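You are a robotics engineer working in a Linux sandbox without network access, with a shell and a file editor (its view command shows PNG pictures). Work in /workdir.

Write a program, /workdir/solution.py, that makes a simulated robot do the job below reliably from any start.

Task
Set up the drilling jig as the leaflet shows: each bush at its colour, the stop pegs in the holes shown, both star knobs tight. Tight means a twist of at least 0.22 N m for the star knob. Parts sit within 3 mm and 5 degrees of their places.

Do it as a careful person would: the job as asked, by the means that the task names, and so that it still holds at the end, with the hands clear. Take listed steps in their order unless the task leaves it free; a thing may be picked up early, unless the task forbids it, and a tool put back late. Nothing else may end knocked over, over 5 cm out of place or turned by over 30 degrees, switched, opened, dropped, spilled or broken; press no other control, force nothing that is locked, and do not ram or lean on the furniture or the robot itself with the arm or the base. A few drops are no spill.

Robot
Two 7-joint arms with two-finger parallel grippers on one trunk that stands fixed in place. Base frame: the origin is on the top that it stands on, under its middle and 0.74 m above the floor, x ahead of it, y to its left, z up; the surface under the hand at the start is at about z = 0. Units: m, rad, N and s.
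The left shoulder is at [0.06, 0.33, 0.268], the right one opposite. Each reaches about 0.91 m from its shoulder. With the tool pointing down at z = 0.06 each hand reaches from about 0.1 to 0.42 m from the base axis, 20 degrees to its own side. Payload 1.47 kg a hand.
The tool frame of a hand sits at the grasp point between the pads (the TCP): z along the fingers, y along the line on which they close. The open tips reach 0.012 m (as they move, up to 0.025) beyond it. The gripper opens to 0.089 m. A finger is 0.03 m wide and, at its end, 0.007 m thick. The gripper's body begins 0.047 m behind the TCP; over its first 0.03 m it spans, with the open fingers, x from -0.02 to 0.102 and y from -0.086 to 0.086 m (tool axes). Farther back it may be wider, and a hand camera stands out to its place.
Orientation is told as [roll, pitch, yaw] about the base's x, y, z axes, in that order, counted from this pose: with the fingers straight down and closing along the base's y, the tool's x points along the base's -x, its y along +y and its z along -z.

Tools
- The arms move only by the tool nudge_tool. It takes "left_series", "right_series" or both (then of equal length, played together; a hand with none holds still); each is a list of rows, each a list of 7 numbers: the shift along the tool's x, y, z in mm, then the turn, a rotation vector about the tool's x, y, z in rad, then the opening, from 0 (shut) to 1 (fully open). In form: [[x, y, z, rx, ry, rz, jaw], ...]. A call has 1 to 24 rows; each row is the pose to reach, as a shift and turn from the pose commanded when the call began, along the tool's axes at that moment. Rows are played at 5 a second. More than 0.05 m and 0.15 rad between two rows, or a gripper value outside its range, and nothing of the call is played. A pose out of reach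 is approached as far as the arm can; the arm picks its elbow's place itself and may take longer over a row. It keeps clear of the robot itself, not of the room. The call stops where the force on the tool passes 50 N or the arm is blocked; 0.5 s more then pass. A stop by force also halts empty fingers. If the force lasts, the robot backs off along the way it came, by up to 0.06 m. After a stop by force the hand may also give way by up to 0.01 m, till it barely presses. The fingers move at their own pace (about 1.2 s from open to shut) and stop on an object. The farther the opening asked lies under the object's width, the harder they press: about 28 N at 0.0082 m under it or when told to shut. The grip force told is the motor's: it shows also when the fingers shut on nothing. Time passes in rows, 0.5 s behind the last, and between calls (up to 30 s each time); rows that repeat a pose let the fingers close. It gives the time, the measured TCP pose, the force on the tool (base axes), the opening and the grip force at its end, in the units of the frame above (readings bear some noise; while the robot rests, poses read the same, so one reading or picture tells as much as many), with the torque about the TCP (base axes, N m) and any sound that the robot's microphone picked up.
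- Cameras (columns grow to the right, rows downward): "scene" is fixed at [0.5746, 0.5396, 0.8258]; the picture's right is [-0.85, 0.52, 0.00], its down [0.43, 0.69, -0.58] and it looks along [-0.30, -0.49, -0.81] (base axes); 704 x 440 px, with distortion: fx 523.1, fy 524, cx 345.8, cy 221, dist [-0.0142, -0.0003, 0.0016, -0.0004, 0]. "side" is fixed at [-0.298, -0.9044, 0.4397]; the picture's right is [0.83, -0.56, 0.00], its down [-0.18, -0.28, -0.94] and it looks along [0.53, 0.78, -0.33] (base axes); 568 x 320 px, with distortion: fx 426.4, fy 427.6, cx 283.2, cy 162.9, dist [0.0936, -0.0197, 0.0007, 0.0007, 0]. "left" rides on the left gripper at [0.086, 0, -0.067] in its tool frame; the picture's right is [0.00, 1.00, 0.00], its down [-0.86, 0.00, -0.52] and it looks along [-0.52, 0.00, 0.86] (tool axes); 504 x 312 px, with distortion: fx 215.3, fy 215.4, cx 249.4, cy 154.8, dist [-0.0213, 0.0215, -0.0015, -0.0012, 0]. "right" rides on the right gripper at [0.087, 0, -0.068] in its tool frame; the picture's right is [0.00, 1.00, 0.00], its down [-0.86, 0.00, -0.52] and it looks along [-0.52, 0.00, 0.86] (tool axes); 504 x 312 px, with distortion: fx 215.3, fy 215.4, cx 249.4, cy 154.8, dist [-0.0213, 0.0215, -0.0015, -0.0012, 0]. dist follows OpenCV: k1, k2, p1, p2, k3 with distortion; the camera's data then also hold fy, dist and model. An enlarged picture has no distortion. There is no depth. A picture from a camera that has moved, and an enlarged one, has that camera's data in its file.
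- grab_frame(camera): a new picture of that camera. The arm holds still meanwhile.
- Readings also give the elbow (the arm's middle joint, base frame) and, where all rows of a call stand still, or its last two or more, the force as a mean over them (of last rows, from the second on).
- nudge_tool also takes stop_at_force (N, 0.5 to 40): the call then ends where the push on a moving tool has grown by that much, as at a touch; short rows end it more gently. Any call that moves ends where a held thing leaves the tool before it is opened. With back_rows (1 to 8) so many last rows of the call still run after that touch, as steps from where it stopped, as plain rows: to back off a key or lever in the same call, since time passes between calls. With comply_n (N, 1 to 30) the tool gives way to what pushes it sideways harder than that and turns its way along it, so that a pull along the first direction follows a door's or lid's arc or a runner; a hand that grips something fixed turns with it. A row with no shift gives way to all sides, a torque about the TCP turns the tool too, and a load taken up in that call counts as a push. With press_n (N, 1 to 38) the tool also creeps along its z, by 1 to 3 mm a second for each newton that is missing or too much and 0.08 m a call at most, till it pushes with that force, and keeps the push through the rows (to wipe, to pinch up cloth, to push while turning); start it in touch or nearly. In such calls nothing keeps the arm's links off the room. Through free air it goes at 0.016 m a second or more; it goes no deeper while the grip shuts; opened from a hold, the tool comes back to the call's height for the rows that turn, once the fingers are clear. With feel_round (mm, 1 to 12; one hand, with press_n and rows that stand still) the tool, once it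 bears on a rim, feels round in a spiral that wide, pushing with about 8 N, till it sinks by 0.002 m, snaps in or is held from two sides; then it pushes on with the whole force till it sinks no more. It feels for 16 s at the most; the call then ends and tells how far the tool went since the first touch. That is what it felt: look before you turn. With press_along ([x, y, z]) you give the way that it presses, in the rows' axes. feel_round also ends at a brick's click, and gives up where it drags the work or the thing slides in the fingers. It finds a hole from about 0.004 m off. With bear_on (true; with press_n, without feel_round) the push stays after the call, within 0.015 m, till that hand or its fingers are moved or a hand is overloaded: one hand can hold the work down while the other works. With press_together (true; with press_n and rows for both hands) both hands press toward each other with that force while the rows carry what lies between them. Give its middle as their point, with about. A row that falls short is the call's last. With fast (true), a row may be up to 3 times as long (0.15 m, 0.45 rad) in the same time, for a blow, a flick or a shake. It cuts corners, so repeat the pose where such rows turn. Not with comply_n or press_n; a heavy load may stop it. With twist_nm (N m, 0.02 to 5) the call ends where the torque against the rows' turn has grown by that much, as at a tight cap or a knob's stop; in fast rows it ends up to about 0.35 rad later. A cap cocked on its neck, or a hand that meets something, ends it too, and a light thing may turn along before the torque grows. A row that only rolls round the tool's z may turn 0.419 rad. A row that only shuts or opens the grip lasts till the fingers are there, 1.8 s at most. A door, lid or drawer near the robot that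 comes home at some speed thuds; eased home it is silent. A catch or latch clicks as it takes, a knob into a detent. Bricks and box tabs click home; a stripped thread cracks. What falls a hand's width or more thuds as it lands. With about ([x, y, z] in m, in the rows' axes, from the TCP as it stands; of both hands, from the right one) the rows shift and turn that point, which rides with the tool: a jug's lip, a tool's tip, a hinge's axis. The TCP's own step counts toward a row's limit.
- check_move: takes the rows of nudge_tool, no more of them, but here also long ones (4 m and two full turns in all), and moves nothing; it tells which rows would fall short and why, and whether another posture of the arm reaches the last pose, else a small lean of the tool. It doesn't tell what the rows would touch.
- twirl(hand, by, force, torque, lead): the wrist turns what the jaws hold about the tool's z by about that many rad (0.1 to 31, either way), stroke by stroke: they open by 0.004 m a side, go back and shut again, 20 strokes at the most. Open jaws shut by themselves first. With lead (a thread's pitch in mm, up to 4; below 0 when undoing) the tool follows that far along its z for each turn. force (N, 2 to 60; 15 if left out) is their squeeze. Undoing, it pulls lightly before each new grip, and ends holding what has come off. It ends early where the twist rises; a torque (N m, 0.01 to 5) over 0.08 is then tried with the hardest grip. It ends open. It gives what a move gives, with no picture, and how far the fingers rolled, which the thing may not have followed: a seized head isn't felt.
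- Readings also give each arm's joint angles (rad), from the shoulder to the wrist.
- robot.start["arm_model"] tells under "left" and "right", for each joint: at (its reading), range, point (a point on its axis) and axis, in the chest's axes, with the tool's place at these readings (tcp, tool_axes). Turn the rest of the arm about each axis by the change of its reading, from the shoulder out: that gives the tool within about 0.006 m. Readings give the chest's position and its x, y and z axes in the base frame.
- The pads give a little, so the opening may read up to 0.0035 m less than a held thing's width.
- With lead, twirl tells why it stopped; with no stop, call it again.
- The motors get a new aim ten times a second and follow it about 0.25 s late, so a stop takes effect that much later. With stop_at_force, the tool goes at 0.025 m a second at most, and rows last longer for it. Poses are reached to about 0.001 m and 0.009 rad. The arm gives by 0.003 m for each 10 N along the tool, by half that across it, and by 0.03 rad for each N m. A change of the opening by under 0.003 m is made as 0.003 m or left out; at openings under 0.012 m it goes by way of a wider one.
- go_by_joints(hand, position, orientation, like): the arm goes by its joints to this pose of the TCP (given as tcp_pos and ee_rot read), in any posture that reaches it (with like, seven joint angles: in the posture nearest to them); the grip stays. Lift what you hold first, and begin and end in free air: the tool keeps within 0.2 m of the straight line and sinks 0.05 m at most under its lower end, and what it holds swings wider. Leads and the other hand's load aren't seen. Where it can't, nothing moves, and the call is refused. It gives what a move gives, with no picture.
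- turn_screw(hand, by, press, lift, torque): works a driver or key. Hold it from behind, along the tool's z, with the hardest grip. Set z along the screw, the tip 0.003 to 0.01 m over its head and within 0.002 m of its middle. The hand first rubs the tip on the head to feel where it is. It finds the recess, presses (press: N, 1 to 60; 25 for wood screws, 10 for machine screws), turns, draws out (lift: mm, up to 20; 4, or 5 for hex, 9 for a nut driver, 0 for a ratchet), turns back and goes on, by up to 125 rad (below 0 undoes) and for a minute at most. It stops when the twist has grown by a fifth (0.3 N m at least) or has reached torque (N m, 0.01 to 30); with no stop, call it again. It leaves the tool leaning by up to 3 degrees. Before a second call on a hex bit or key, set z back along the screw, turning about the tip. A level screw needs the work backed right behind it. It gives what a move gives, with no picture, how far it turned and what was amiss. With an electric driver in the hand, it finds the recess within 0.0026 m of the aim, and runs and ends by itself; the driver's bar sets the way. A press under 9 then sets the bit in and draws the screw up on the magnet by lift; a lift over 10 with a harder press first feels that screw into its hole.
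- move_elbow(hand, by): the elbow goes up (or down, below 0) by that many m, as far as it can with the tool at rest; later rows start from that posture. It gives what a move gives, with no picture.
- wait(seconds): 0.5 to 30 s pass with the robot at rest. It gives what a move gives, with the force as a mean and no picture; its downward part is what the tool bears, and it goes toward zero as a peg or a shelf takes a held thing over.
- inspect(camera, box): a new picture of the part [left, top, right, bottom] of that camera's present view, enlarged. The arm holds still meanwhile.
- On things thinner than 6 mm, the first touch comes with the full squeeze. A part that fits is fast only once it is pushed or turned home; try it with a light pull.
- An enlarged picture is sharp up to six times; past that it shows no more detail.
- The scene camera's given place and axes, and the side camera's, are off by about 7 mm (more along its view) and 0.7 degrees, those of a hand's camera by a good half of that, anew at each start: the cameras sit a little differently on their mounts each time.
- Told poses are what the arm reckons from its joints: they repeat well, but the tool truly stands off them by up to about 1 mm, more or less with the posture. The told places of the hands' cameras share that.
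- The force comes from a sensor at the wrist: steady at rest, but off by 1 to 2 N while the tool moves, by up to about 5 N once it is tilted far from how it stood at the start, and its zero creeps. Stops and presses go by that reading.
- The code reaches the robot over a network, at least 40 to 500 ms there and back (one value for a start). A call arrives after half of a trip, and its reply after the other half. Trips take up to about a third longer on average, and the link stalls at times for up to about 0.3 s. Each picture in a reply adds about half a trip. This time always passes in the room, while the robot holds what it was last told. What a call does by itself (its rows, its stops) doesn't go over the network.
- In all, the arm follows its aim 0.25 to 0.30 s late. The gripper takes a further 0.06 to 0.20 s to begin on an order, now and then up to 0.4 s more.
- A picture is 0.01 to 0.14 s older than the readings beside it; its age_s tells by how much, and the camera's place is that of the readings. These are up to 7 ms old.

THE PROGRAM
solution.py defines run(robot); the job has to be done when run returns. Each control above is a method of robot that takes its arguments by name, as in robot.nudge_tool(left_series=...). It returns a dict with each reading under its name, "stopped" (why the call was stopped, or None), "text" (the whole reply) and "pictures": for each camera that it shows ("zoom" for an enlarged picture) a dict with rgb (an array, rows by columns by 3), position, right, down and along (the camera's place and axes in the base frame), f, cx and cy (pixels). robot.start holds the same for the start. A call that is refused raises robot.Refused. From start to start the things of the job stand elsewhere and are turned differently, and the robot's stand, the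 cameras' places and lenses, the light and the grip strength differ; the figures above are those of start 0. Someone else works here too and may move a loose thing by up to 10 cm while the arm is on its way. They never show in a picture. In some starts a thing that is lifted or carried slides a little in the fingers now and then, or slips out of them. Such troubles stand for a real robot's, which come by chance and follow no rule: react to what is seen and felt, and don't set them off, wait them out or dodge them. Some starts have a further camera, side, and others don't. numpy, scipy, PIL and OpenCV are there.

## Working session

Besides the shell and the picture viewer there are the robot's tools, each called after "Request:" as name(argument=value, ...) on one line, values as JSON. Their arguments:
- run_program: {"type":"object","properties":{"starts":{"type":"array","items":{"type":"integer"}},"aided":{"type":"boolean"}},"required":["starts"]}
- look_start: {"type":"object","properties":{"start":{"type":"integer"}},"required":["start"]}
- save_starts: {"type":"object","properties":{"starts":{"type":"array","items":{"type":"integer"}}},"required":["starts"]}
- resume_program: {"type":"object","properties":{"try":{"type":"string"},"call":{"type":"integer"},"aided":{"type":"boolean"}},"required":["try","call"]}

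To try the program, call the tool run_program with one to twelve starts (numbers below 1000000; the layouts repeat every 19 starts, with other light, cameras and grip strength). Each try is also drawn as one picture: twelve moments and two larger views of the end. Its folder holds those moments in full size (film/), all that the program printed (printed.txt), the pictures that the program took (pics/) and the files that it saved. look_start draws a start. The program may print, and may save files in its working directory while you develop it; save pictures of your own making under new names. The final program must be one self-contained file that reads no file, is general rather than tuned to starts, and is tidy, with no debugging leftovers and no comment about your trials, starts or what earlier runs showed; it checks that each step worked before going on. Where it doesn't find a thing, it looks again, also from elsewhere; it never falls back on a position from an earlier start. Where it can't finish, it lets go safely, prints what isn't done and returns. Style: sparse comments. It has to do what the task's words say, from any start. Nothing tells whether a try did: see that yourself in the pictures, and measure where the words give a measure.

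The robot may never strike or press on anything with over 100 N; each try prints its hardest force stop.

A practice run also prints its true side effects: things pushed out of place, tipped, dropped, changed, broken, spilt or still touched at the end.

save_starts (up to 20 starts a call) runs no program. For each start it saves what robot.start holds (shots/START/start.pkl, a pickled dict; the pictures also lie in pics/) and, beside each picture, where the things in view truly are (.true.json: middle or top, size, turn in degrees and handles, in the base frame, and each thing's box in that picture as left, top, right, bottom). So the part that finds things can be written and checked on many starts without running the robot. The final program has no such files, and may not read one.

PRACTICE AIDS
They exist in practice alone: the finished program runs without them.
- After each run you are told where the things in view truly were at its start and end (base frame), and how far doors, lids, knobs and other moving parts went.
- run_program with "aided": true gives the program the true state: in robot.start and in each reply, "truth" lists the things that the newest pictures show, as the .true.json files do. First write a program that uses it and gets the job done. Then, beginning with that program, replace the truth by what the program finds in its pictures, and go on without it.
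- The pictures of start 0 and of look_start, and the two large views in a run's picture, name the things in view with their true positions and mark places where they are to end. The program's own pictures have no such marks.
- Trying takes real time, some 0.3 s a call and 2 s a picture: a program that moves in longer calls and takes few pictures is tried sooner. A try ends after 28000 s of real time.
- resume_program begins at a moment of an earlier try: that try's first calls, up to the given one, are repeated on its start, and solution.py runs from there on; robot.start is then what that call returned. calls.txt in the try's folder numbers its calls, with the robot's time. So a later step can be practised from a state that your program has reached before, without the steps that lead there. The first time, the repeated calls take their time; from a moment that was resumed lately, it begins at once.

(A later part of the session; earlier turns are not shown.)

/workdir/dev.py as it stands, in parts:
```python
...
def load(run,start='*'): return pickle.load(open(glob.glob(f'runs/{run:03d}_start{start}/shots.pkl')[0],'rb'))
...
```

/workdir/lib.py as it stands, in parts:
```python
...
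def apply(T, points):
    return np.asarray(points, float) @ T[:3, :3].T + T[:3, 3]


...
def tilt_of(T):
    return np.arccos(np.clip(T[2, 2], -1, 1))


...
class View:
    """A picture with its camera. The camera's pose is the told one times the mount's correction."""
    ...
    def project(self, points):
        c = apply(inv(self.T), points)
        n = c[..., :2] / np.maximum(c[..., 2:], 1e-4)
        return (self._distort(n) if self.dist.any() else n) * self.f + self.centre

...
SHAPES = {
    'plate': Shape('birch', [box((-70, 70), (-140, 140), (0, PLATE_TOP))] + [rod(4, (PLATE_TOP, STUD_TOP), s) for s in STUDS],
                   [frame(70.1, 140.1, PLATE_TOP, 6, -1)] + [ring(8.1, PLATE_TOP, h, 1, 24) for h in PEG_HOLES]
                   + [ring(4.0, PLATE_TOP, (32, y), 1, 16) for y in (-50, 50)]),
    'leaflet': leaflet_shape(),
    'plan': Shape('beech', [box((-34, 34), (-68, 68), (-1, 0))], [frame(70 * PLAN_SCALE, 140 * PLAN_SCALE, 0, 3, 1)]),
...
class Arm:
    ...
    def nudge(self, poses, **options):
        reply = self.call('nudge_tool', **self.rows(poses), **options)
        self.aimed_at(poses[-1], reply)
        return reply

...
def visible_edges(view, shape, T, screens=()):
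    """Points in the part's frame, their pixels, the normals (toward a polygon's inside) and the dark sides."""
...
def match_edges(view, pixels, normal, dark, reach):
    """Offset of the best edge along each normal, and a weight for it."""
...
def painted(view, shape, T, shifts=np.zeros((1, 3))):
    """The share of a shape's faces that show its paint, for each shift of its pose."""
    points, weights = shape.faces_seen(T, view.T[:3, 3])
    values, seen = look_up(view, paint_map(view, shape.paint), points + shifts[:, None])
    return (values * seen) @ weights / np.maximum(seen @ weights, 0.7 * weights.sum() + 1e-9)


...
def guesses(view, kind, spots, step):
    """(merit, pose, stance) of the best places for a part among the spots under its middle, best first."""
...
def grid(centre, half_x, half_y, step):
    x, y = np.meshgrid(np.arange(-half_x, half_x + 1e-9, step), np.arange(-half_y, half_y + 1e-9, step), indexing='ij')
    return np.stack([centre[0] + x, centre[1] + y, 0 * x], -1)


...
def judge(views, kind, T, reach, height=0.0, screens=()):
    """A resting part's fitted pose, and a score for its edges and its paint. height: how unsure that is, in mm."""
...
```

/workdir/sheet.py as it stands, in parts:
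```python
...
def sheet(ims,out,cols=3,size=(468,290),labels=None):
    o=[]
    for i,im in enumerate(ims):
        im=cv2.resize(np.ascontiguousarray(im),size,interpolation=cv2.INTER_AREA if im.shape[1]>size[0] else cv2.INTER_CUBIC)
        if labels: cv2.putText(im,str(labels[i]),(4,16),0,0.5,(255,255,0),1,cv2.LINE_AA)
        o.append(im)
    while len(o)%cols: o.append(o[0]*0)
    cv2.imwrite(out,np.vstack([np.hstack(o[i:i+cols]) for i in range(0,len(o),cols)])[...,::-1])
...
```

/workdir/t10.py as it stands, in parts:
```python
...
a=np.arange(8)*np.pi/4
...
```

```bash
cd /workdir && awk '/STEP peg \(-42, -40, 4\) 0/,/STEP peg \(-42, -40, 4\) 2/' runs/018_start99/log.txt | cut -c1-200 | sed -e 's/nudge_tool//' -e 's/stopped in row/row/' | sed -n '1,80p'; echo ------; awk '/STEP blue \(0, -54, 0.5\) 0/,/STEP blue \(0, -54, 0.5\) 4/' runs/018_start97/log.txt | cut -c1-200 | sed -e 's/nudge_tool//' -e 's/stopped in row/row/' | grep -v "  tried" | head -80
```

```text
STEP peg (-42, -40, 4) 0
plans peg 6 0.10 r g0.00 lean0.00 gap36 r0.488 tw-0.1 | 0.10 r g0.00 lean0.00 gap36 r0.488 tw0.2 | 0.35 r g0.23 lean0.00 gap36 r0.480 tw-0.1
   #933 r  0.9s t=1314.1 5  p [313.2 129.9 339.2] F [-1.5  0.  -0.9] gap 49.9 
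   #934 r go_by_joints 1.3s t=1316.5 0  p [ 539.  -424.4  340.7] F [-1.3 -0.1 -0.7] gap 49.9 q [-0.08  0.03 -0.12  1.68  0.    1.43  0.06] 
   #935 r  1.0s t=1318.3 6  p [ 539.2 -423.2  111.4] F [-1.4  0.  -0.7] gap 49.9 
   #937 r  0.7s t=1319.8 2  p [ 539.1 -423.3  111.7] F [-1.3 -0.2 -0.7] gap 56.0 
   #938 r picture 133 pick.look_again zoom 2.5
again peg 0.68 [ 0.219 -0.573  0.   ] 0.0
   #939 r  1.9s t=1323.7 8 {'stop_at_force': 5} p [ 539.6 -424.4   41.7] F [-1.4 -0.2 -0.6] gap 35.8 
   #940 r  1.1s t=1325.4 2  p [ 539.5 -424.4   41.8] F [-1.6 -0.2 -0.3] gap 21.8 
   #941 r picture 134 pick.note_hold zoom 3.9
hold peg 0.63 [-0.592 -0.071  0.546] [-0.059  0.689  0.035]
   #942 r  1.4s t=1327.2 3 {'stop_at_force': 35} p [ 539.8 -424.3   63.8] F [-1.4 -0.2 -1.6] gap 21.8 
   #943 r  1.0s t=1328.5 3  p [ 539.9 -424.2  104. ] F [-1.4 -0.1 -1.4] gap 21.8 
   #945 r  1.1s t=1330.1 3  p [ 539.2 -424.3  219.8] F [-1.1  0.  -1.7] gap 21.8 
   #946 r go_by_joints 1.7s t=1332.5 0  p [313.1  10.4 219.9] F [-1.6 -0.2 -1.8] gap 21.8 q [ 0.89 -0.14  0.03  2.22  0.02  1.06  1.16] 
   #947 r  1.0s t=1333.8 3  p [313.9  10.3 104.7] F [-1.3  0.  -1.7] gap 21.8 
   #949 r picture 135 bring.has_slid zoom 2.9
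held peg 0.68 [-2.635  0.156  2.059] [-0.268  0.202  0.004]
   #951 r  0.9s t=1335.7 2  p [313.5  10.  150.5] F [-1.3 -0.2 -1.7] gap 21.8 
   #952 r go_by_joints 2.8s t=1339.2 0  p [312.2  13.4 150.2] F [-1.4 -0.4 -1.6] gap 21.8 q [ 0.88 -0.03  0.06  2.31 -0.02  0.88 -1.14] 
   #953 r  0.8s t=1340.3 1  p [312.3  12.7 107.3] F [-1.3 -0.3 -1.4] gap 21.8 
   #955 r picture 136 bring.has_slid zoom 3.0
held peg 0.77 [-1.088 -0.009  0.101] [ 0.074 -2.416  0.001]
   #957 r  0.7s t=1342.0 1  p [312.   13.  150.3] F [-1.  -0.6 -1.5] gap 21.8 
   #958 r go_by_joints 2.6s t=1345.2 0  p [316.2  10.5 150.3] F [-1.5 -0.3 -1.6] gap 21.8 q [ 0.78 -0.05  0.15  2.34 -0.01  0.83  0.93] 
   #959 r  0.7s t=1346.0 1  p [315.6   9.7 106.9] F [-1.8 -0.1 -1.9] gap 21.8 
   #961 r picture 137 bring.has_slid zoom 3.0
held peg 0.74 [-0.474  0.084  0.416] [-0.015 -0.218 -0.   ]
   #962 r picture 138 advance.bring zoom 2.2
base 0.94 [ 0.051 -0.09  -0.077] -0.05
   #963 r  0.8s t=1347.5 1  p [315.7  10.2 102.1] F [-1.4 -0.4 -1.4] gap 21.8 
   #964 r  1.9s t=1349.9 4 {'stop_at_force': 4} p [315.   10.   65.3] F [-1.4 -0.3 -1.5] gap 21.8 
   #965 r  0.8s t=1351.0 2  p [315.    9.9  65.1] F [-1.4 -0.3 -1.5] gap 21.8 
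   #966 r  1.6s t=1352.7 4 {'stop_at_force': 3} p [315.7  10.8  59.7] F [-1.2 -0.2 -0.7] gap 21.8 row 4 (right hand): touch [line]
   #967 r  0.9s t=1353.8 2  p [315.6  10.7  59.7] F [-1.2 -0.3 -0.7] gap 21.8 
   #968 r  1.0s t=1354.9 2  p [315.8  10.3  59.7] F [-1.6  0.8  1.5] gap 21.8 
   #969 r  1.0s t=1356.1 2  p [315.6  10.4  59.8] F [-2.4 -0.6  4.6] gap 21.8 
>> probe peg [ 0.186  0.534 11.856] depth 2.1 tool x [1.    0.004]
   #970 r  1.0s t=1357.2 2  p [315.6  10.5  59.8] F [-1.5 -1.3  6. ] gap 21.8 
   #971 r  1.0s t=1358.3 2  p [315.6  10.6  59.8] F [-2.  -2.1  8.2] gap 21.8 
   #972 r  1.0s t=1359.5 2  p [315.6  10.6  59.8] F [-2.5 -1.2  9.6] gap 21.8 
   #973 r  1.0s t=1360.5 2  p [315.6  10.7  59.7] F [-3.4 -2.2 12.1] gap 21.8 
   #974 r  1.0s t=1361.6 2  p [315.5  10.6  59.7] F [-2.1 -0.8 12.7] gap 21.8 
   #975 r  1.0s t=1362.7 2  p [315.5  10.3  59.7] F [-1.2 -0.4  0.1] gap 21.8 
>> in peg [ 0.086  0.434 11.756] 11.8 x err 0.09 y err -0.43
TROUBLE the stop peg did not find its way in
   #976 l wait 1.2s t=1364.1 0 {'seconds': 0.7} p [199.8 330.1 560.6] F [-0.6  0.5  0.7] gap 49.6 
   #977 r wait 1.3s t=1365.4 0 {'seconds': 0.7} p [315.5  10.6  59.7] F [-1.6 -0.5 -0.6] gap 21.8 
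   #978 r  1.0s t=1366.5 2  p [315.5  10.6  59.7] F [-1.6 -0.4 -0.7] gap 21.8 
   #979 r  3.5s t=1370.3 8 {'stop_at_force': 25} p [315.1  10.5 135.3] F [-1.4 -0.2 -1.5] gap 21.8 
STEP peg (-42, -40, 4) 1
   #981 r  0.9s t=1371.5 1  p [316.3  10.1 106.9] F [-1.2 -0.2 -1.8] gap 21.8 
   #983 r picture 139 bring.has_slid zoom 3.0
held peg 0.73 [-0.422  0.193  0.337] [-0.323  0.11  -0.007]
   #984 r picture 140 advance.bring zoom 2.2
base 0.95 [-0.002  0.004 -0.112] -0.07
   #985 r  0.9s t=1373.0 1  p [315.1  10.4 102.1] F [-1.4 -0.2 -1.7] gap 21.8 
   #986 r  2.2s t=1375.2 4 {'stop_at_force': 4} p [315.   10.1  64.7] F [-1.4 -0.2 -1.6] gap 21.8 
   #987 r  1.1s t=1376.3 2  p [315.   10.2  65. ] F [-1.4  0.  -1.6] gap 21.8 
   #988 r  1.6s t=1378.0 4 {'stop_at_force': 3} p [315.7  10.8  59.7] F [-1.3 -0.3 -0.6] gap 21.8 row 4 (right hand): touch [line]
   #989 r  1.1s t=1379.1 2  p [315.7  10.8  59.7] F [-1.2 -0.3 -0.7] gap 21.8 
   #990 r  0.9s t=1380.2 2  p [315.8  10.4  59.7] F [-1.5  0.9  1.5] gap 21.8 
   #991 r  0.9s t=1381.3 2  p [315.9  10.3  59.7] F [-2.4 -0.7  4.4] gap 21.8 
   #992 r  0.9s t=1382.4 2  p [315.8  10.4  59.7] F [-1.6 -1.3  6. ] gap 21.8 
>> probe peg [ 0.455  0.424 11.79 ] depth 2.2 tool x [1.    0.004]
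   #993 r  0.9s t=1383.5 2  p [315.8  10.4  59.7] F [-2.2 -2.3  8.4] gap 21.8 
   #994 r  1.1s t=1384.6 2  p [315.8  10.4  59.7] F [-2.7 -1.2  9.8] gap 21.8 
   #995 r  1.1s t=1385.7 2  p [315.8  10.4  59.7] F [-3.4 -2.1 12. ] gap 21.8 
   #996 r  1.1s t=1386.8 2  p [315.7  10.4  59.7] F [-2.2 -0.7 12.7] gap 21.8 
   #997 r  1.1s t=1387.9 2  p [315.5  10.   59.8] F [-1.5 -0.4  0. ] gap 21.8 
>> in peg [ 0.155  0.024 11.89 ] 11.8 x err 0.15 y err -0.02
TROUBLE the stop peg did not find its way in
   #998 l wait 1.1s t=1389.2 0 {'seconds': 0.7} p [199.8 330.1 560.5] F [-0.6  0.4  0.7] gap 49.6 
   #999 r wait 1.2s t=1390.6 0 {'seconds': 0.7} p [315.5  10.2  59.8] F [-1.3 -0.4 -0.9] gap 21.8 
   #1000 r  1.1s t=1391.7 2  p [315.5  10.2  59.8] F [-1.4 -0.4 -0.8] gap 21.8 
   #1001 r  3.9s t=1395.4 8 {'stop_at_force': 25} p [315.3  10.1 135.4] F [-1.4  0.  -1.7] gap 21.8 
STEP peg (-42, -40, 4) 2
------
STEP blue (0, -54, 0.5) 0
plans blue 20 0.16 r g0.00 lean0.00 gap36 r0.415 tw1.3 | 0.22 r g0.00 lean0.00 gap36 r0.415 tw-1.9 | 0.32 r g0.23 lean0.00 gap36 r0.422 tw0.5
   #806 r  0.8s t=1243.2 3  p [ 455.5 -205.   110.6] F [-0.8  0.1  0.2] gap 50.1 
   #808 r  0.7s t=1244.9 2  p [ 455.4 -205.   110.5] F [-0.5  0.2  0.3] gap 56.1 
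   #809 r picture 117 pick.look_again zoom 3.2
again blue 0.83 [ 0.343 -0.233  0.   ] 0.0
   #810 r  2.0s t=1249.1 8 {'stop_at_force': 5} p [ 455.2 -204.7   40.2] F [-0.7 -0.1 -0.3] gap 36.0 
   #811 r  0.9s t=1250.9 2  p [ 455.6 -204.7   40.4] F [-0.6 -0.2 -0.3] gap 0.0 
   #812 r  0.9s t=1252.7 2  p [ 455.6 -204.7   40.4] F [-0.6 -0.1 -0.2] gap 36.0 
TROUBLE the fingers missed the blue bush
   #813 l wait 0.7s t=1254.2 0 {'seconds': 0.7} p [199.9 330.  559.8] F [0.8 2.1 0.3] gap 68.4 
   #814 r wait 0.7s t=1255.7 0 {'seconds': 0.7} p [ 455.5 -204.7   40.4] F [-0.6  0.  -0.2] gap 36.0 
   #815 r  0.6s t=1256.9 2  p [ 455.6 -204.7   40.4] F [-0.6 -0.1 -0.2] gap 36.0 
   #816 r  2.0s t=1260.7 8 {'stop_at_force': 25} p [ 455.9 -204.3  115.7] F [-0.7 -0.2  0.1] gap 36.0 
STEP blue (0, -54, 0.5) 1
   #817 r go_by_joints 1.0s t=1262.6 0  p [ 421.5 -234.1  264.6] F [-0.1  0.3 -0.1] gap 36.0 q [ 0.18 -0.61 -0.01  2.61  0.27  0.82 -0.69] 
   #818 r picture 118 glance.overview zoom 1.0
candidates blue [(0.43, [459.0, -274.0, 12.0])]
   #819 r go_by_joints 1.1s t=1264.8 0  p [ 459.9 -272.9  137.4] F [-0.4 -0.1  0.2] gap 36.0 q [ 0.14 -0.09  0.    2.42  0.    0.81 -0.4 ] 
   #820 r picture 119 pursue.examine zoom 2.6
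   #821 r go_by_joints 1.6s t=1268.0 0  p [ 458.5 -273.6  137.4] F [-0.5  0.   0. ] gap 36.0 q [ 0.19 -0.09 -0.05  2.43 -0.    0.8  -1.6 ] 
   #822 r picture 120 confirmed.examine zoom 2.9
   #824 r  1.2s t=1271.5 4  p [ 470.5 -247.4  262.7] F [-0.5  0.   0. ] gap 36.0 
   #825 r picture 121 glance.overview zoom 1.0
candidates blue [(0.46, [459.0, -274.0, 20.0])]
   #827 r  0.9s t=1274.1 4  p [ 458.  -272.8  145.2] F [-0.7  0.1  0.2] gap 36.0 
   #828 r picture 122 pursue.examine zoom 2.6
   #830 r  1.1s t=1277.4 3  p [ 457.6 -273.7  137.3] F [-0.7  0.3  0.2] gap 36.0 
   #831 r picture 123 confirmed.examine zoom 2.5
   #832 r go_by_joints 2.2s t=1282.0 0  p [ 199.9 -329.8  560.6] F [-0.5  0.1  0.1] gap 36.0 q [-0.   -0.7   0.    1.56  0.    2.27  0.  ] 
   #833 l go_by_joints 1.6s t=1284.6 0  p [184.4 -68.4 260. ] F [0.4 2.4 0.6] gap 68.4 q [ 1.28 -0.19 -0.01  2.15 -0.    1.18  0.  ] 
   #834 l picture 124 glance.overview zoom 1.0
   #835 l go_by_joints 1.0s t=1286.7 0  p [422.9  19.5 264.6] F [0.5 3.  1.2] gap 68.4 q [ 0.71 -0.26  0.    2.35  0.    0.65 -0.  ] 
   #836 l picture 125 glance.overview zoom 1.0
   #837 l go_by_joints 1.4s t=1289.6 0  p [431.8 303.9 263.7] F [0.5 2.1 0.4] gap 68.4 q [ 0.06 -0.66  0.    2.66  0.    0.74 -0.  ] 
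   #838 l picture 126 glance.overview zoom 1.0
   #839 l go_by_joints 1.4s t=1292.7 0  p [226.1 283.7 260.8] F [0.6 2.2 0.5] gap 68.4 q [ 0.26 -1.15  0.    2.74  0.    1.56 -0.01] 
   #840 l picture 127 glance.overview zoom 1.0
   #841 l go_by_joints 1.3s t=1295.5 0  p [199.8 330.2 560.2] F [0.7 2.1 0.1] gap 68.7 q [ 0.01 -0.7  -0.    1.56  0.    2.28  0.  ] 
   #842 r go_by_joints 1.2s t=1297.8 0  p [ 223.5 -266.9  260.6] F [-0.5  0.1  0.2] gap 36.0 q [ 0.36 -1.14  0.    2.73  0.    1.55 -0.  ] 
   #843 r picture 128 glance.overview zoom 1.0
   #844 r go_by_joints 1.1s t=1300.1 0  p [ 411.2 -294.   264.5] F [-0.4  0.4  0.1] gap 36.0 q [ 0.1  -0.74  0.    2.7   0.    0.79  0.  ] 
   #845 r picture 129 glance.overview zoom 1.0
   #846 r go_by_joints 1.5s t=1303.1 0  p [ 438.6 -574.9  264.4] F [-0.7  0.2  0.1] gap 36.0 q [-0.56 -0.35 -0.02  2.43 -0.01  0.66  0.01] 
   #847 r picture 130 glance.overview zoom 1.0
   #848 r go_by_joints 1.1s t=1305.2 0  p [ 169.3 -607.1  267.9] F [-0.7  0.3  0.6] gap 36.0 q [-1.16 -0.81 -0.03  2.64 -0.02  1.11  0.02] 
   #849 r picture 131 glance.overview zoom 1.0
candidates blue [(0.57, [459.0, -274.0, 12.0])]
   #850 r go_by_joints 2.7s t=1310.5 0  p [ 458.8 -273.9  137.5] F [-0.5  0.   0.3] gap 36.0 q [ 0.1  -0.09  0.04  2.42  0.01  0.81 -0.01] 
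   #851 r picture 132 pursue.examine zoom 3.0
   #852 r go_by_joints 2.1s t=1314.9 0  p [ 458.3 -276.   137.5] F [-0.4 -0.2  0.1] gap 36.0 q [ 0.18 -0.09 -0.04  2.43 -0.    0.81 -1.59] 
   #853 r picture 133 confirmed.examine zoom 2.9
   #854 r go_by_joints 1.9s t=1318.8 0  p [ 199.8 -330.4  560.4] F [-0.5 -0.1  0.5] gap 36.0 q [-0.   -0.7  -0.    1.56  0.    2.27  0.  ] 
   #855 l go_by_joints 1.4s t=1321.3 0  p [175.1 -10.5 267.3] F [0.9 2.5 0.5] gap 68.7 q [ 1.3  -0.45  0.05  2.38 -0.19  1.16  1.35] 
   #856 l picture 134 glance.overview zoom 1.0
   #857 l go_by_joints 1.3s t=1324.1 0  p [416.6 -30.6 263.7] F [1.  2.3 0.4] gap 68.7 q [ 0.99  0.05 -0.04  1.93 -0.44  1.14  1.62] 
   #858 l picture 135 glance.overview zoom 1.0
   #859 l go_by_joints 1.4s t=1327.0 0  p [457.2 260.7 263.3] F [0.7 2.5 0.4] gap 68.4 q [ 0.36 -0.28  0.02  2.28 -0.43  1.15  1.68] 
   #860 l picture 136 glance.overview zoom 1.0
   #861 l go_by_joints 1.2s t=1329.5 0  p [202.9 349.4 260. ] F [0.7 2.3 0.9] gap 68.4 q [-0.13 -1.29 -0.    2.77 -0.    1.66  0.79] 
   #862 l picture 137 glance.overview zoom 1.0
   #863 l go_by_joints 1.3s t=1332.5 0  p [200.9 329.6 559.7] F [0.6 2.3 0.5] gap 68.4 q [ 0.   -0.7   0.    1.57 -0.    2.27  0.  ] 
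   #864 r go_by_joints 2.0s t=1336.5 0  p [ 196.7 -364.8  254.9] F [-0.4  0.1  0.2] gap 36.0 q [-0.63 -0.82 -0.05  2.63  0.22  1.81 -2.62] 
   #865 r picture 138 glance.overview zoom 1.0
   #866 r go_by_joints 1.3s t=1339.4 0  p [ 459.9 -334.9  264.1] F [-0.3  0.   0.4] gap 36.0 q [-0.21 -0.16 -0.01  2.13  0.38  1.34 -2.05] 
   #867 r picture 139 glance.overview zoom 1.0
   #868 r go_by_joints 0.9s t=1341.5 0  p [ 450.3 -640.1  263.6] F [-0.8 -0.2 -0.2] gap 36.0 q [-0.82  0.16 -0.03  1.77  0.4   1.36 -1.98] 
   #869 r picture 140 glance.overview zoom 1.0
   #870 r go_by_joints 1.4s t=1344.5 0  p [ 124.3 -616.8  264.2] F [-0.2  0.2  0.2] gap 36.0 q [-1.56 -0.51 -0.06  2.43  0.33  1.41 -2.1 ] 
   #871 r picture 141 glance.overview zoom 1.0
candidates blue [(0.49, [459.0, -271.0, 20.0])]
   #872 r go_by_joints 2.2s t=1349.5 0  p [ 458.3 -269.8  144.8] F [-0.5 -0.2  0.1] gap 36.0 q [ 0.13 -0.1   0.02  2.41  0.01  0.84 -1.6 ] 
   #873 r picture 142 pursue.examine zoom 2.9
   #874 r go_by_joints 1.1s t=1352.2 0  p [ 458.3 -273.4  137.3] F [-0.7  0.1  0.2] gap 36.0 q [ 0.17 -0.09 -0.02  2.43 -0.    0.81 -2.4 ] 
   #875 r picture 143 confirmed.examine zoom 2.5
   #876 r go_by_joints 2.0s t=1356.8 0  p [ 199.4 -330.3  560.1] F [-0.6 -0.8  0.2] gap 36.0 q [-0.   -0.7  -0.    1.56  0.    2.27 -0.  ] 
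   #877 l go_by_joints 1.5s t=1359.7 0  p [200.6  17.3 264.4] F [0.6 2.1 0.6] gap 68.7 q [ 0.88 -0.48  0.01  2.44  0.44  1.22 -1.74] 
   #878 l picture 144 glance.overview zoom 1.0
   #879 l go_by_joints 1.2s t=1362.5 0  p [469.3  30.8 264.2] F [0.7 2.3 0.6] gap 68.7 q [ 0.52  0.05 -0.05  1.92  0.44  1.15 -1.62] 
   #880 l picture 145 glance.overview zoom 1.0
```

```bash
cd /workdir && awk '/STEP riser \(10, 100, 18.0\) 0/,/STEP riser \(10, -100/' runs/018_start99/log.txt | cut -c1-200 | sed -e 's/nudge_tool//' -e 's/stopped in row/row/' | grep -v "  tried" | head -40; grep -rh -i "twirl" runs/009*/log.txt runs/009*/printed.txt runs/011*/log.txt 2>/dev/null | cut -c1-400 | head; cat sheet.py
```

```text
STEP riser (10, 100, 18.0) 0
plans riser 12 0.07 l g0.00 lean0.00 gap50 r0.290 tw1.6 | 0.21 l g0.00 lean0.00 gap50 r0.290 tw0.1 | 0.26 r g0.00 lean0.00 gap50 r0.389 tw-1.0
   #153 r go_by_joints 1.6s t=262.9 0  p [ 199.8 -330.5  560.1] F [ 0.  -0.3 -0.2] gap 48.0 q [ 0.   -0.7  -0.    1.56  0.    2.27 -0.  ] 
   #154 l go_by_joints 1.8s t=265.7 0  p [139.6  50.6 149.7] F [-0.4  0.   0.1] gap 89.0 q [ 1.25 -0.53  0.05  2.76  0.03  0.91  1.62] 
   #155 l  0.6s t=266.8 2  p [139.   51.5 103.9] F [0.1 0.1 0. ] gap 89.0 
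   #157 l  0.8s t=268.5 2  p [139.2  51.4 104.1] F [-0.2  0.   0.2] gap 70.1 
   #158 l picture 54 pick.look_again zoom 2.1
again riser 0.67 [ 0.088 -0.559  0.   ] 0.0
   #159 l  2.5s t=272.4 8 {'stop_at_force': 5} p [139.6  50.   34.7] F [-0.4 -0.3  0.2] gap 49.9 
   #160 l  1.1s t=274.3 2  p [139.5  50.2  34.4] F [-0.3 -0.1  0.2] gap 0.0 
   #161 l  1.3s t=276.4 2  p [139.5  50.2  34.4] F [0.2 0.  0.3] gap 49.9 
TROUBLE the fingers missed the riser block
   #162 l wait 0.7s t=277.7 0 {'seconds': 0.7} p [139.5  50.2  34.4] F [-0.2 -0.1  0.2] gap 49.9 
   #163 l  0.8s t=278.8 2  p [139.5  50.2  34.4] F [-0.3 -0.1  0.2] gap 49.9 
   #164 l  2.1s t=282.6 8 {'stop_at_force': 25} p [139.5  50.3 109.3] F [-0.4  0.   0.1] gap 49.9 
   #165 r wait 0.7s t=283.9 0 {'seconds': 0.7} p [ 200.1 -330.3  560.1] F [-0.1 -0.3 -0.1] gap 48.0 
STEP riser (10, 100, 18.0) 1
   #167 l  0.5s t=285.0 1  p [140.2  50.3 149.6] F [-0.4  0.1 -0.4] gap 49.9 
   #168 l go_by_joints 1.2s t=286.9 0  p [111.8  84.5 264.2] F [ 0.4 -0.1  0.4] gap 49.9 q [ 1.55 -1.18  0.01  2.85 -0.25  1.16  0.73] 
   #169 l picture 55 glance.overview zoom 1.0
candidates riser [(0.54, [128.0, 139.0, 15.0]), (0.33, [-21.0, 63.0, 18.0]), (0.26, [-18.0, -69.0, 18.0])]
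   #171 l  1.0s t=289.2 4  p [131.3 135.1 147.2] F [-0.7 -0.6 -0.2] gap 49.9 
   #172 l picture 56 pursue.examine zoom 2.1
FOUND riser 0.75 [126.643 137.595  15.   ] tilt 0 yaw 18
plans riser 18 0.30 r g0.00 lean0.00 gap50 r0.472 tw0.4 | 0.31 r g0.00 lean0.00 gap50 r0.472 tw-1.1 | 0.48 l g0.30 lean0.15 gap50 r0.206 tw-0.0
   #173 l go_by_joints 2.2s t=292.6 0  p [200.2 330.6 559.7] F [-0.6  0.   0. ] gap 49.9 q [ 0.   -0.7  -0.    1.57  0.    2.27  0.  ] 
   #174 r go_by_joints 2.0s t=295.2 0  p [126.3 138.  339.7] F [-0.2 -0.2 -0.2] gap 48.0 q [ 1.31 -0.02  0.12  1.74  0.    1.42 -0.45] 
   #175 r  1.0s t=296.5 6  p [127.1 137.9 246.2] F [-0.2 -0.3 -0.3] gap 48.0 q [ 1.29  0.    0.14  1.99  0.    1.16 -0.45] right hand out of reach, approached as far as the arm can: row 3 (r
   #176 r go_by_joints 1.8s t=299.2 0  p [126.5 137.3 150. ] F [-0.2 -0.3 -0.3] gap 48.0 q [ 1.29  0.1   0.14  2.15 -0.02  0.89  1.14] 
   #177 r  0.7s t=300.3 2  p [126.4 137.5 104.7] F [-0.1 -0.3 -0.1] gap 48.0 
   #179 r  0.8s t=301.9 2  p [126.4 137.6 104.6] F [-0.2 -0.3 -0.3] gap 70.1 
   #180 r picture 57 pick.look_again zoom 2.2
again riser 0.85 [-0.481  0.08   0.   ] 0.0
   #181 r  2.5s t=305.8 8 {'stop_at_force': 5} p [126.6 137.8  33.7] F [-0.1 -0.2 -0.2] gap 49.9 
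   #182 r  1.7s t=307.5 2  p [126.6 138.1  34.1] F [-0.1 -0.3 -0.1] gap 35.8 
   #183 r picture 58 pick.note_hold zoom 2.8
hold riser 0.61 [-1.417 -0.146  0.447] [-0.196  0.025 -0.012]
   #184 r  2.3s t=309.3 3 {'stop_at_force': 35} p [126.6 137.6  55.9] F [-0.1 -0.1 -0.7] gap 35.8 
   #185 r  2.0s t=310.4 2  p [126.3 137.   96.7] F [-0.1 -0.1 -0.7] gap 35.8 
   #187 r  1.3s t=311.7 2  p [126.1 136.3 149.7] F [-0.1 -0.1 -0.7] gap 35.8 
   #247 r twirl 45.5s t=349.2 0 {'by': 12.0, 'force': 15, 'torque': 0.35, 'lead': 1.25} p [364.8 150.2 103.6] F [ 0.2 -0.3 -0.5] gap 51.7 q [ 1.23  0.47 -0.26  1.8   0.16  0.87  2.44] fingers rolled: 12.008 | strokes: 5
   #248 r twirl 38.5s t=390.1 0 {'by': 12.0, 'force': 15, 'torque': 0.35, 'lead': 1.25} p [365.  150.4 102.9] F [ 0.2 -0.2 -0.7] gap 51.7 q [ 1.98  1.1  -1.38  1.71  1.11  1.34  3.07] stops so far: 1 | stopped: the arm was blocked (arm near the robot's body); the commanded pose is now the measured one | fingers rolled: 3.875 | strokes: 7
   #249 r twirl 47.3s t=441.9 0 {'by': 12.0, 'force': 15, 'torque': 0.35, 'lead': 1.25} p [365.  150.8 100.7] F [ 0.1 -0.4 -0.6] gap 59.6 q [ 1.5   0.54 -0.58  1.78  0.35  0.92  2.91] stops so far: 1 | fingers rolled: 12.008 | strokes: 5
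   #279 r twirl 43.2s t=520.3 0 {'by': 12.0, 'force': 15, 'torque': 0.35, 'lead': 1.25} p [365.  -49.7 102.8] F [ 0.2 -0.3 -1.1] gap 51.7 q [0.52 0.02 0.22 2.42 0.   0.7  2.26] stops so far: 1 | fingers rolled: 12.008 | strokes: 5
   #280 r twirl 47.5s t=572.7 0 {'by': 12.0, 'force': 15, 'torque': 0.35, 'lead': 1.25} p [365.1 -49.9 100.1] F [-0.4 -0.4 -1.3] gap 51.7 q [0.43 0.02 0.31 2.43 0.   0.69 1.7 ] stops so far: 1 | fingers rolled: 12.008 | strokes: 5
   #281 r twirl 47.4s t=625.0 0 {'by': 12.0, 'force': 15, 'torque': 0.35, 'lead': 1.25} p [365.2 -50.2  97.9] F [-0.7 -0.6 -1.4] gap 51.7 q [ 0.39  0.02  0.35  2.44 -0.01  0.66  1.15] stops so far: 1 | fingers rolled: 12.008 | strokes: 5
import sys,pickle,cv2,numpy as np
def sheet(ims,out,cols=3,size=(468,290),labels=None):
    o=[]
    for i,im in enumerate(ims):
        im=cv2.resize(np.ascontiguousarray(im),size,interpolation=cv2.INTER_AREA if im.shape[1]>size[0] else cv2.INTER_CUBIC)
        if labels: cv2.putText(im,str(labels[i]),(4,16),0,0.5,(255,255,0),1,cv2.LINE_AA)
        o.append(im)
    while len(o)%cols: o.append(o[0]*0)
    cv2.imwrite(out,np.vstack([np.hstack(o[i:i+cols]) for i in range(0,len(o),cols)])[...,::-1])
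if __name__=='__main__':
    S=pickle.load(open(sys.argv[1]+'/shots.pkl','rb'))
    idx=eval(sys.argv[2]); cols=int(sys.argv[3]) if len(sys.argv)>3 else 3
    w=int(sys.argv[4]) if len(sys.argv)>4 else 468
    sheet([S[i]['data']['rgb'] for i in idx],'tmp/a.png',cols,(w,int(w*312/504)),[f"{i} {S[i]['tag']}" for i in idx]); print(len(S))
```

```bash
cd /workdir && python3 sheet.py runs/018_start97 "[117,118,119,120,122,123,132,133,142]" 3 && awk '/STEP blue \(0, -54, 0.5\) 1/,/STEP blue \(0, -54, 0.5\) 2/' runs/018_start97/log.txt | grep -E "tried|examine" | head -40
```

```text
216
   #820 r picture 119 pursue.examine zoom 2.6
      tried blue 0.41 0.61 [ 458.853 -274.303   11.846] 83
      tried blue 0.37 0.45 [ 458.204 -274.382   12.005] 80
      tried blue 0.35 0.28 [ 459.81  -274.479    6.5  ] 180
   #822 r picture 120 confirmed.examine zoom 2.9
      tried blue 0.5 0.58 [ 458.768 -273.617   11.993] 80
      tried blue 0.48 0.38 [ 458.847 -273.423    6.5  ] 180
      tried blue 0.43 0.46 [ 459.544 -273.737   11.934] 81
      tried blue 0.36 0.3 [ 458.917 -268.874   20.   ] 0
   #828 r picture 122 pursue.examine zoom 2.6
      tried blue 0.46 0.62 [ 458.528 -273.711   11.899] 82
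      tried blue 0.4 0.5 [ 458.38  -274.008   12.085] 77
      tried blue 0.36 0.35 [ 458.086 -272.468    6.5  ] 180
      tried blue 0.34 0.28 [ 455.56  -271.225   20.   ] 0
   #831 r picture 123 confirmed.examine zoom 2.5
      tried blue 0.38 0.21 [ 447.775 -276.888   12.045] 79
      tried blue 0.37 0.52 [ 458.615 -274.266   11.913] 81
      tried blue 0.33 0.36 [ 458.364 -274.006    6.5  ] 180
      tried blue 0.29 0.24 [ 454.787 -271.677   20.   ] 0
   #851 r picture 132 pursue.examine zoom 3.0
      tried blue 0.42 0.55 [ 458.548 -276.431   11.774] 83
      tried blue 0.39 0.44 [ 458.757 -274.471   11.967] 81
      tried blue 0.36 0.25 [ 459.139 -274.747    6.5  ] 180
   #853 r picture 133 confirmed.examine zoom 2.9
      tried blue 0.49 0.59 [ 458.804 -273.546   11.992] 80
      tried blue 0.47 0.49 [ 460.158 -273.689   11.983] 81
      tried blue 0.44 0.43 [ 459.01  -272.275    6.5  ] 180
      tried blue 0.38 0.26 [ 457.941 -269.331   20.   ] 0
   #873 r picture 142 pursue.examine zoom 2.9
      tried blue 0.46 0.58 [ 458.905 -273.605   11.984] 80
      tried blue 0.45 0.41 [ 459.257 -274.668   12.034] 79
      tried blue 0.44 0.43 [ 459.031 -272.271    6.5  ] 180
      tried blue 0.36 0.3 [ 458.547 -273.681   20.   ] 0
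   #875 r picture 143 confirmed.examine zoom 2.5
      tried blue 0.39 0.51 [ 458.471 -274.024   12.038] 79
      tried blue 0.38 0.53 [ 458.496 -274.279   11.892] 81
      tried blue 0.34 0.35 [ 457.245 -274.097    6.5  ] 180
      tried blue 0.29 0.19 [ 455.094 -272.252   20.   ] 0
   #895 r picture 152 pursue.examine zoom 3.0
      tried blue 0.59 0.53 [ 458.494 -273.263   12.076] 78
```

View /workdir/tmp/a.png

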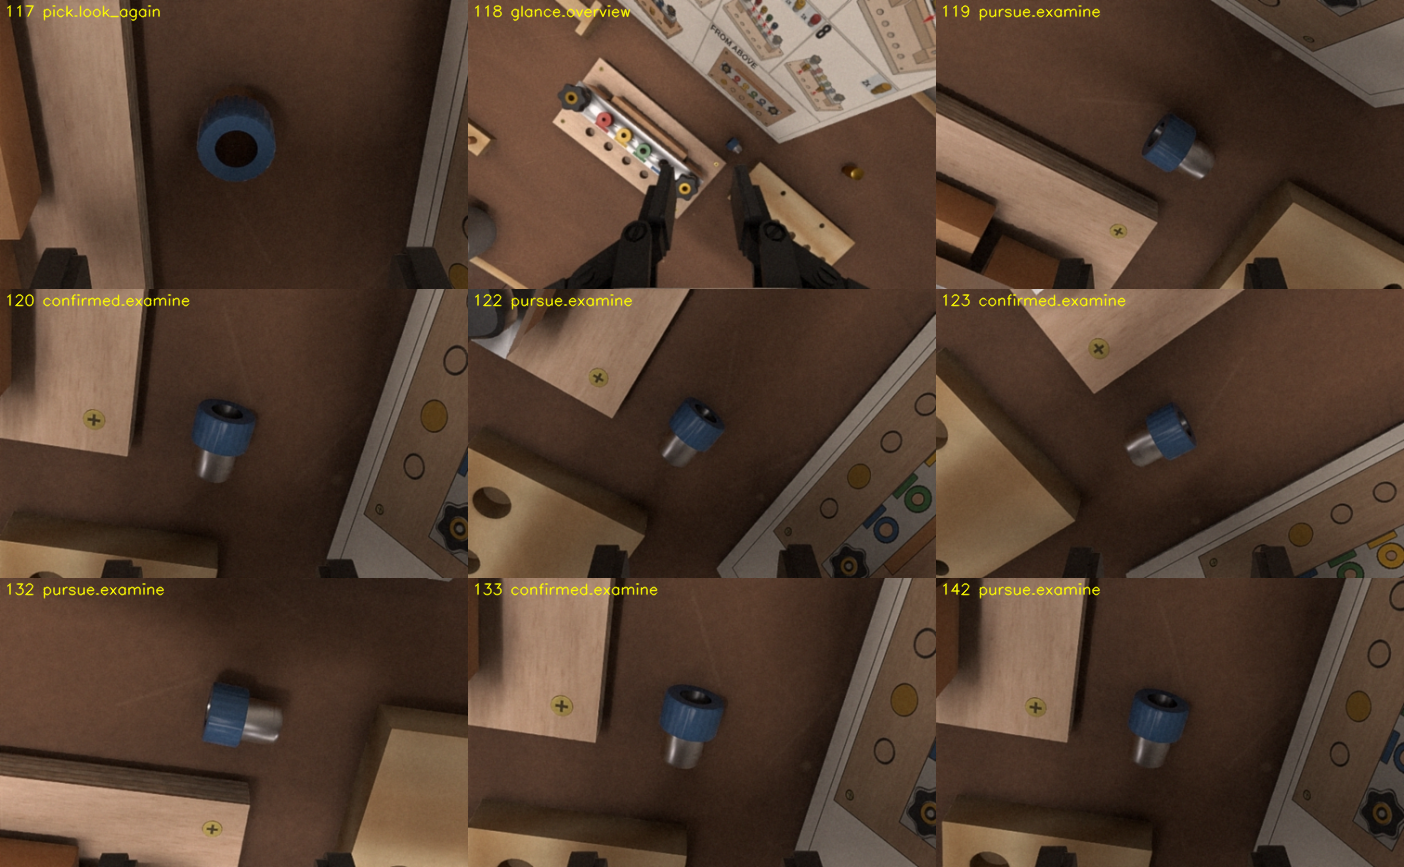

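```bash
cd /workdir && cat dev.py | head -80; cat > t22.py <<'E'
from lib import *
import pickle,sys
from sheet import sheet
S=pickle.load(open('runs/018_start97/shots.pkl','rb'))
print([t for t in S[120]['truth'] if 'blue' in t['name']])
ims=[]
for i in (119,120,122,123,132,133):
    s=S[i]; v=View(s['data'],s['mount'],s['hue'])
    spots=grid((0.4588,-0.2737),0.008,0.008,0.002).reshape(-1,3)
    g=[x for x in guesses(v,'blue',spots,0.002) if x[2]==2][0]
    T,sc=judge([v],'blue',g[1],0.004,3)
    pts,px,n,d=visible_edges(v,SHAPES['blue'],T)
    off,w=match_edges(v,px,n,d,2.0)
    c=v.project(apply(T,SHAPES['blue'].middle)).astype(int)
    k=5; im=cv2.resize(v.rgb[c[1]-60:c[1]+60,c[0]-70:c[0]+70],None,fx=k,fy=k,interpolation=cv2.INTER_CUBIC)
    im=np.clip(im*1.8,0,255).astype(np.uint8)
    for p,o,ww in zip(px,off,w):
        q=((p-[c[0]-70,c[1]-60]+0.5)*k).astype(int); h=ww*np.exp(-0.5*o*o)
        cv2.circle(im,tuple(map(int,q)),2,(int(255*(1-h)),int(255*h),0),-1)
    print(i,round(sc,2),np.degrees(tilt_of(T)).round(1),apply(T,[0,0,0.01325])*1e3,len(px),painted(v,SHAPES['blue'],T))
    ims.append(im)
sheet(ims,'tmp/a.png',3,(490,420))
E
python3 t22.py
```

```text
import pickle, sys, time, json, glob
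from lib import *
from sheet import sheet
np.set_printoptions(precision=3, suppress=True, linewidth=200)
def load(run,start='*'): return pickle.load(open(glob.glob(f'runs/{run:03d}_start{start}/shots.pkl')[0],'rb'))
def draw(view, items, k=1, screens=()):
    im=cv2.resize(view.rgb,None,fx=k,fy=k,interpolation=cv2.INTER_CUBIC)
    for shape,T in items:
        p,u,n,d=visible_edges(view,shape,T,screens)
        for a in (u+0.5)*k-0.5: cv2.circle(im,(int(a[0]*16),int(a[1]*16)),16,(0,255,0),-1,cv2.LINE_AA,4)
    return im
def ortho(view,z,x0,x1,y0,y1,res,T=np.eye(4)):
    xs=np.arange(x1,x0,-res); ys=np.arange(y1,y0,-res)
    P=np.stack([*np.meshgrid(xs,ys,indexing='ij'),np.full((len(xs),len(ys)),z)],-1)
    P=apply(T,P)
    u=view.project(P); ok=view.inside(u)&((P-view.T[:3,3])@view.T[:3,2]>0)
    return sample(view.rgb,u)*ok[...,None].astype(np.uint8)

def finger_solids(gap):
    h=gap/2*1e3; tip=np.sqrt(55**2-(h-9)**2)-29.9
    return [box((-16,16),(s*h,s*(h+9)),(tip-25,tip+0.5)) for s in(-1,1)]+[box((-16,16),(s*h,s*(h+22)),(tip-70,tip-25)) for s in(-1,1)]
def sview(s,mount=None):
    v=View(s['data'],mount); v.screens=[b.moved(s['T'][s['hand']]) for b in finger_solids(s['gap'][s['hand']])]; return v
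def ba(views,make,dims,T,free_mount,free_pose=(1,1,1,1,1,1),reaches=(14,8,4,2,2),pervw=False,verbose=True):
    """make(dims)->Shape with static edges only; dims dict mm"""
    keys=list(dims); d0=np.array([dims[k] for k in keys],float); M0=views[0].mount.copy()
    x=np.zeros(12+len(keys))
    def st(x):
        M=M0@pose(x[:3]*1e-3,turn(x[3:6]*1e-3)); 
        for v in views: v.mount=M
        return make(dict(zip(keys,d0+x[12:]))), moved_by(T,x[6:12]*1e-3), M
    pw=np.r_[np.full(6,0.02 if free_mount else 1e3),np.where(np.array(free_pose)>0,0.02,1e3),np.full(len(keys),0.05)]
    for reach in reaches:
        sh,Tn,M=st(x); obs=[]
        for v in views:
            p,u,n,dk=visible_edges(v,sh,Tn)
            idx=np.array([np.argmin(np.abs(sh.edges[:,:3]-a).sum(1)) for a in p],int)
            if len(p)==0: continue
            o,w=match_edges(v,u,n,dk,reach); obs.append((v,idx,u+o[:,None]*n,n,w))
        def res(x,split=False):
            sh,Tn,M=st(x)
            r=[((v.project(apply(Tn,sh.edges[i,:3]))-u)*n).sum(1)*w for v,i,u,n,w in obs]
            return r if split else np.r_[np.concatenate(r),x*pw]
        x=least_squares(res,x,loss='cauchy',f_scale=reach/4,max_nfev=12).x
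    r=res(x,True); sh,Tn,M=st(x)
    if verbose:
        print('mount',M[:3,3]*1e3,np.degrees(turn_of(M[:3,:3])),'pose',Tn[:3,3]*1e3,np.degrees(turn_of(Tn[:3,:3])))
        print({k:round(float(v),2) for k,v in zip(keys,d0+x[12:])}); print('mad',np.array([np.median(np.abs(a)) for a in r]))
    return sh,Tn,M
np.set_printoptions(legacy='1.25')
[{'name': 'blue drill bush', 'centre': [0.458, -0.282, 0.011], 'size': [0.022, 0.022, 0.026], 'yaw': 175.0, 'tilt': 90, 'foot_top_z': [-0.004, 0.027]}]
119 0.57 81.6 [ 458.27973953 -280.60783612   11.86344522] 116 [0.76328169]
120 0.58 79.6 [ 458.34252318 -280.32605939   10.5282761 ] 113 [0.75598261]
122 0.6 80.8 [ 458.27583766 -280.26767742   10.72997218] 115 [0.7595907]
123 0.51 79.4 [ 459.44512358 -281.02832996   10.05146732] 116 [0.75855788]
132 0.56 82.2 [ 459.14770731 -269.68206464   11.62534967] 128 [0.96047525]
133 0.58 79.7 [ 458.40674005 -280.18707402   10.71473906] 113 [0.75658519]
```

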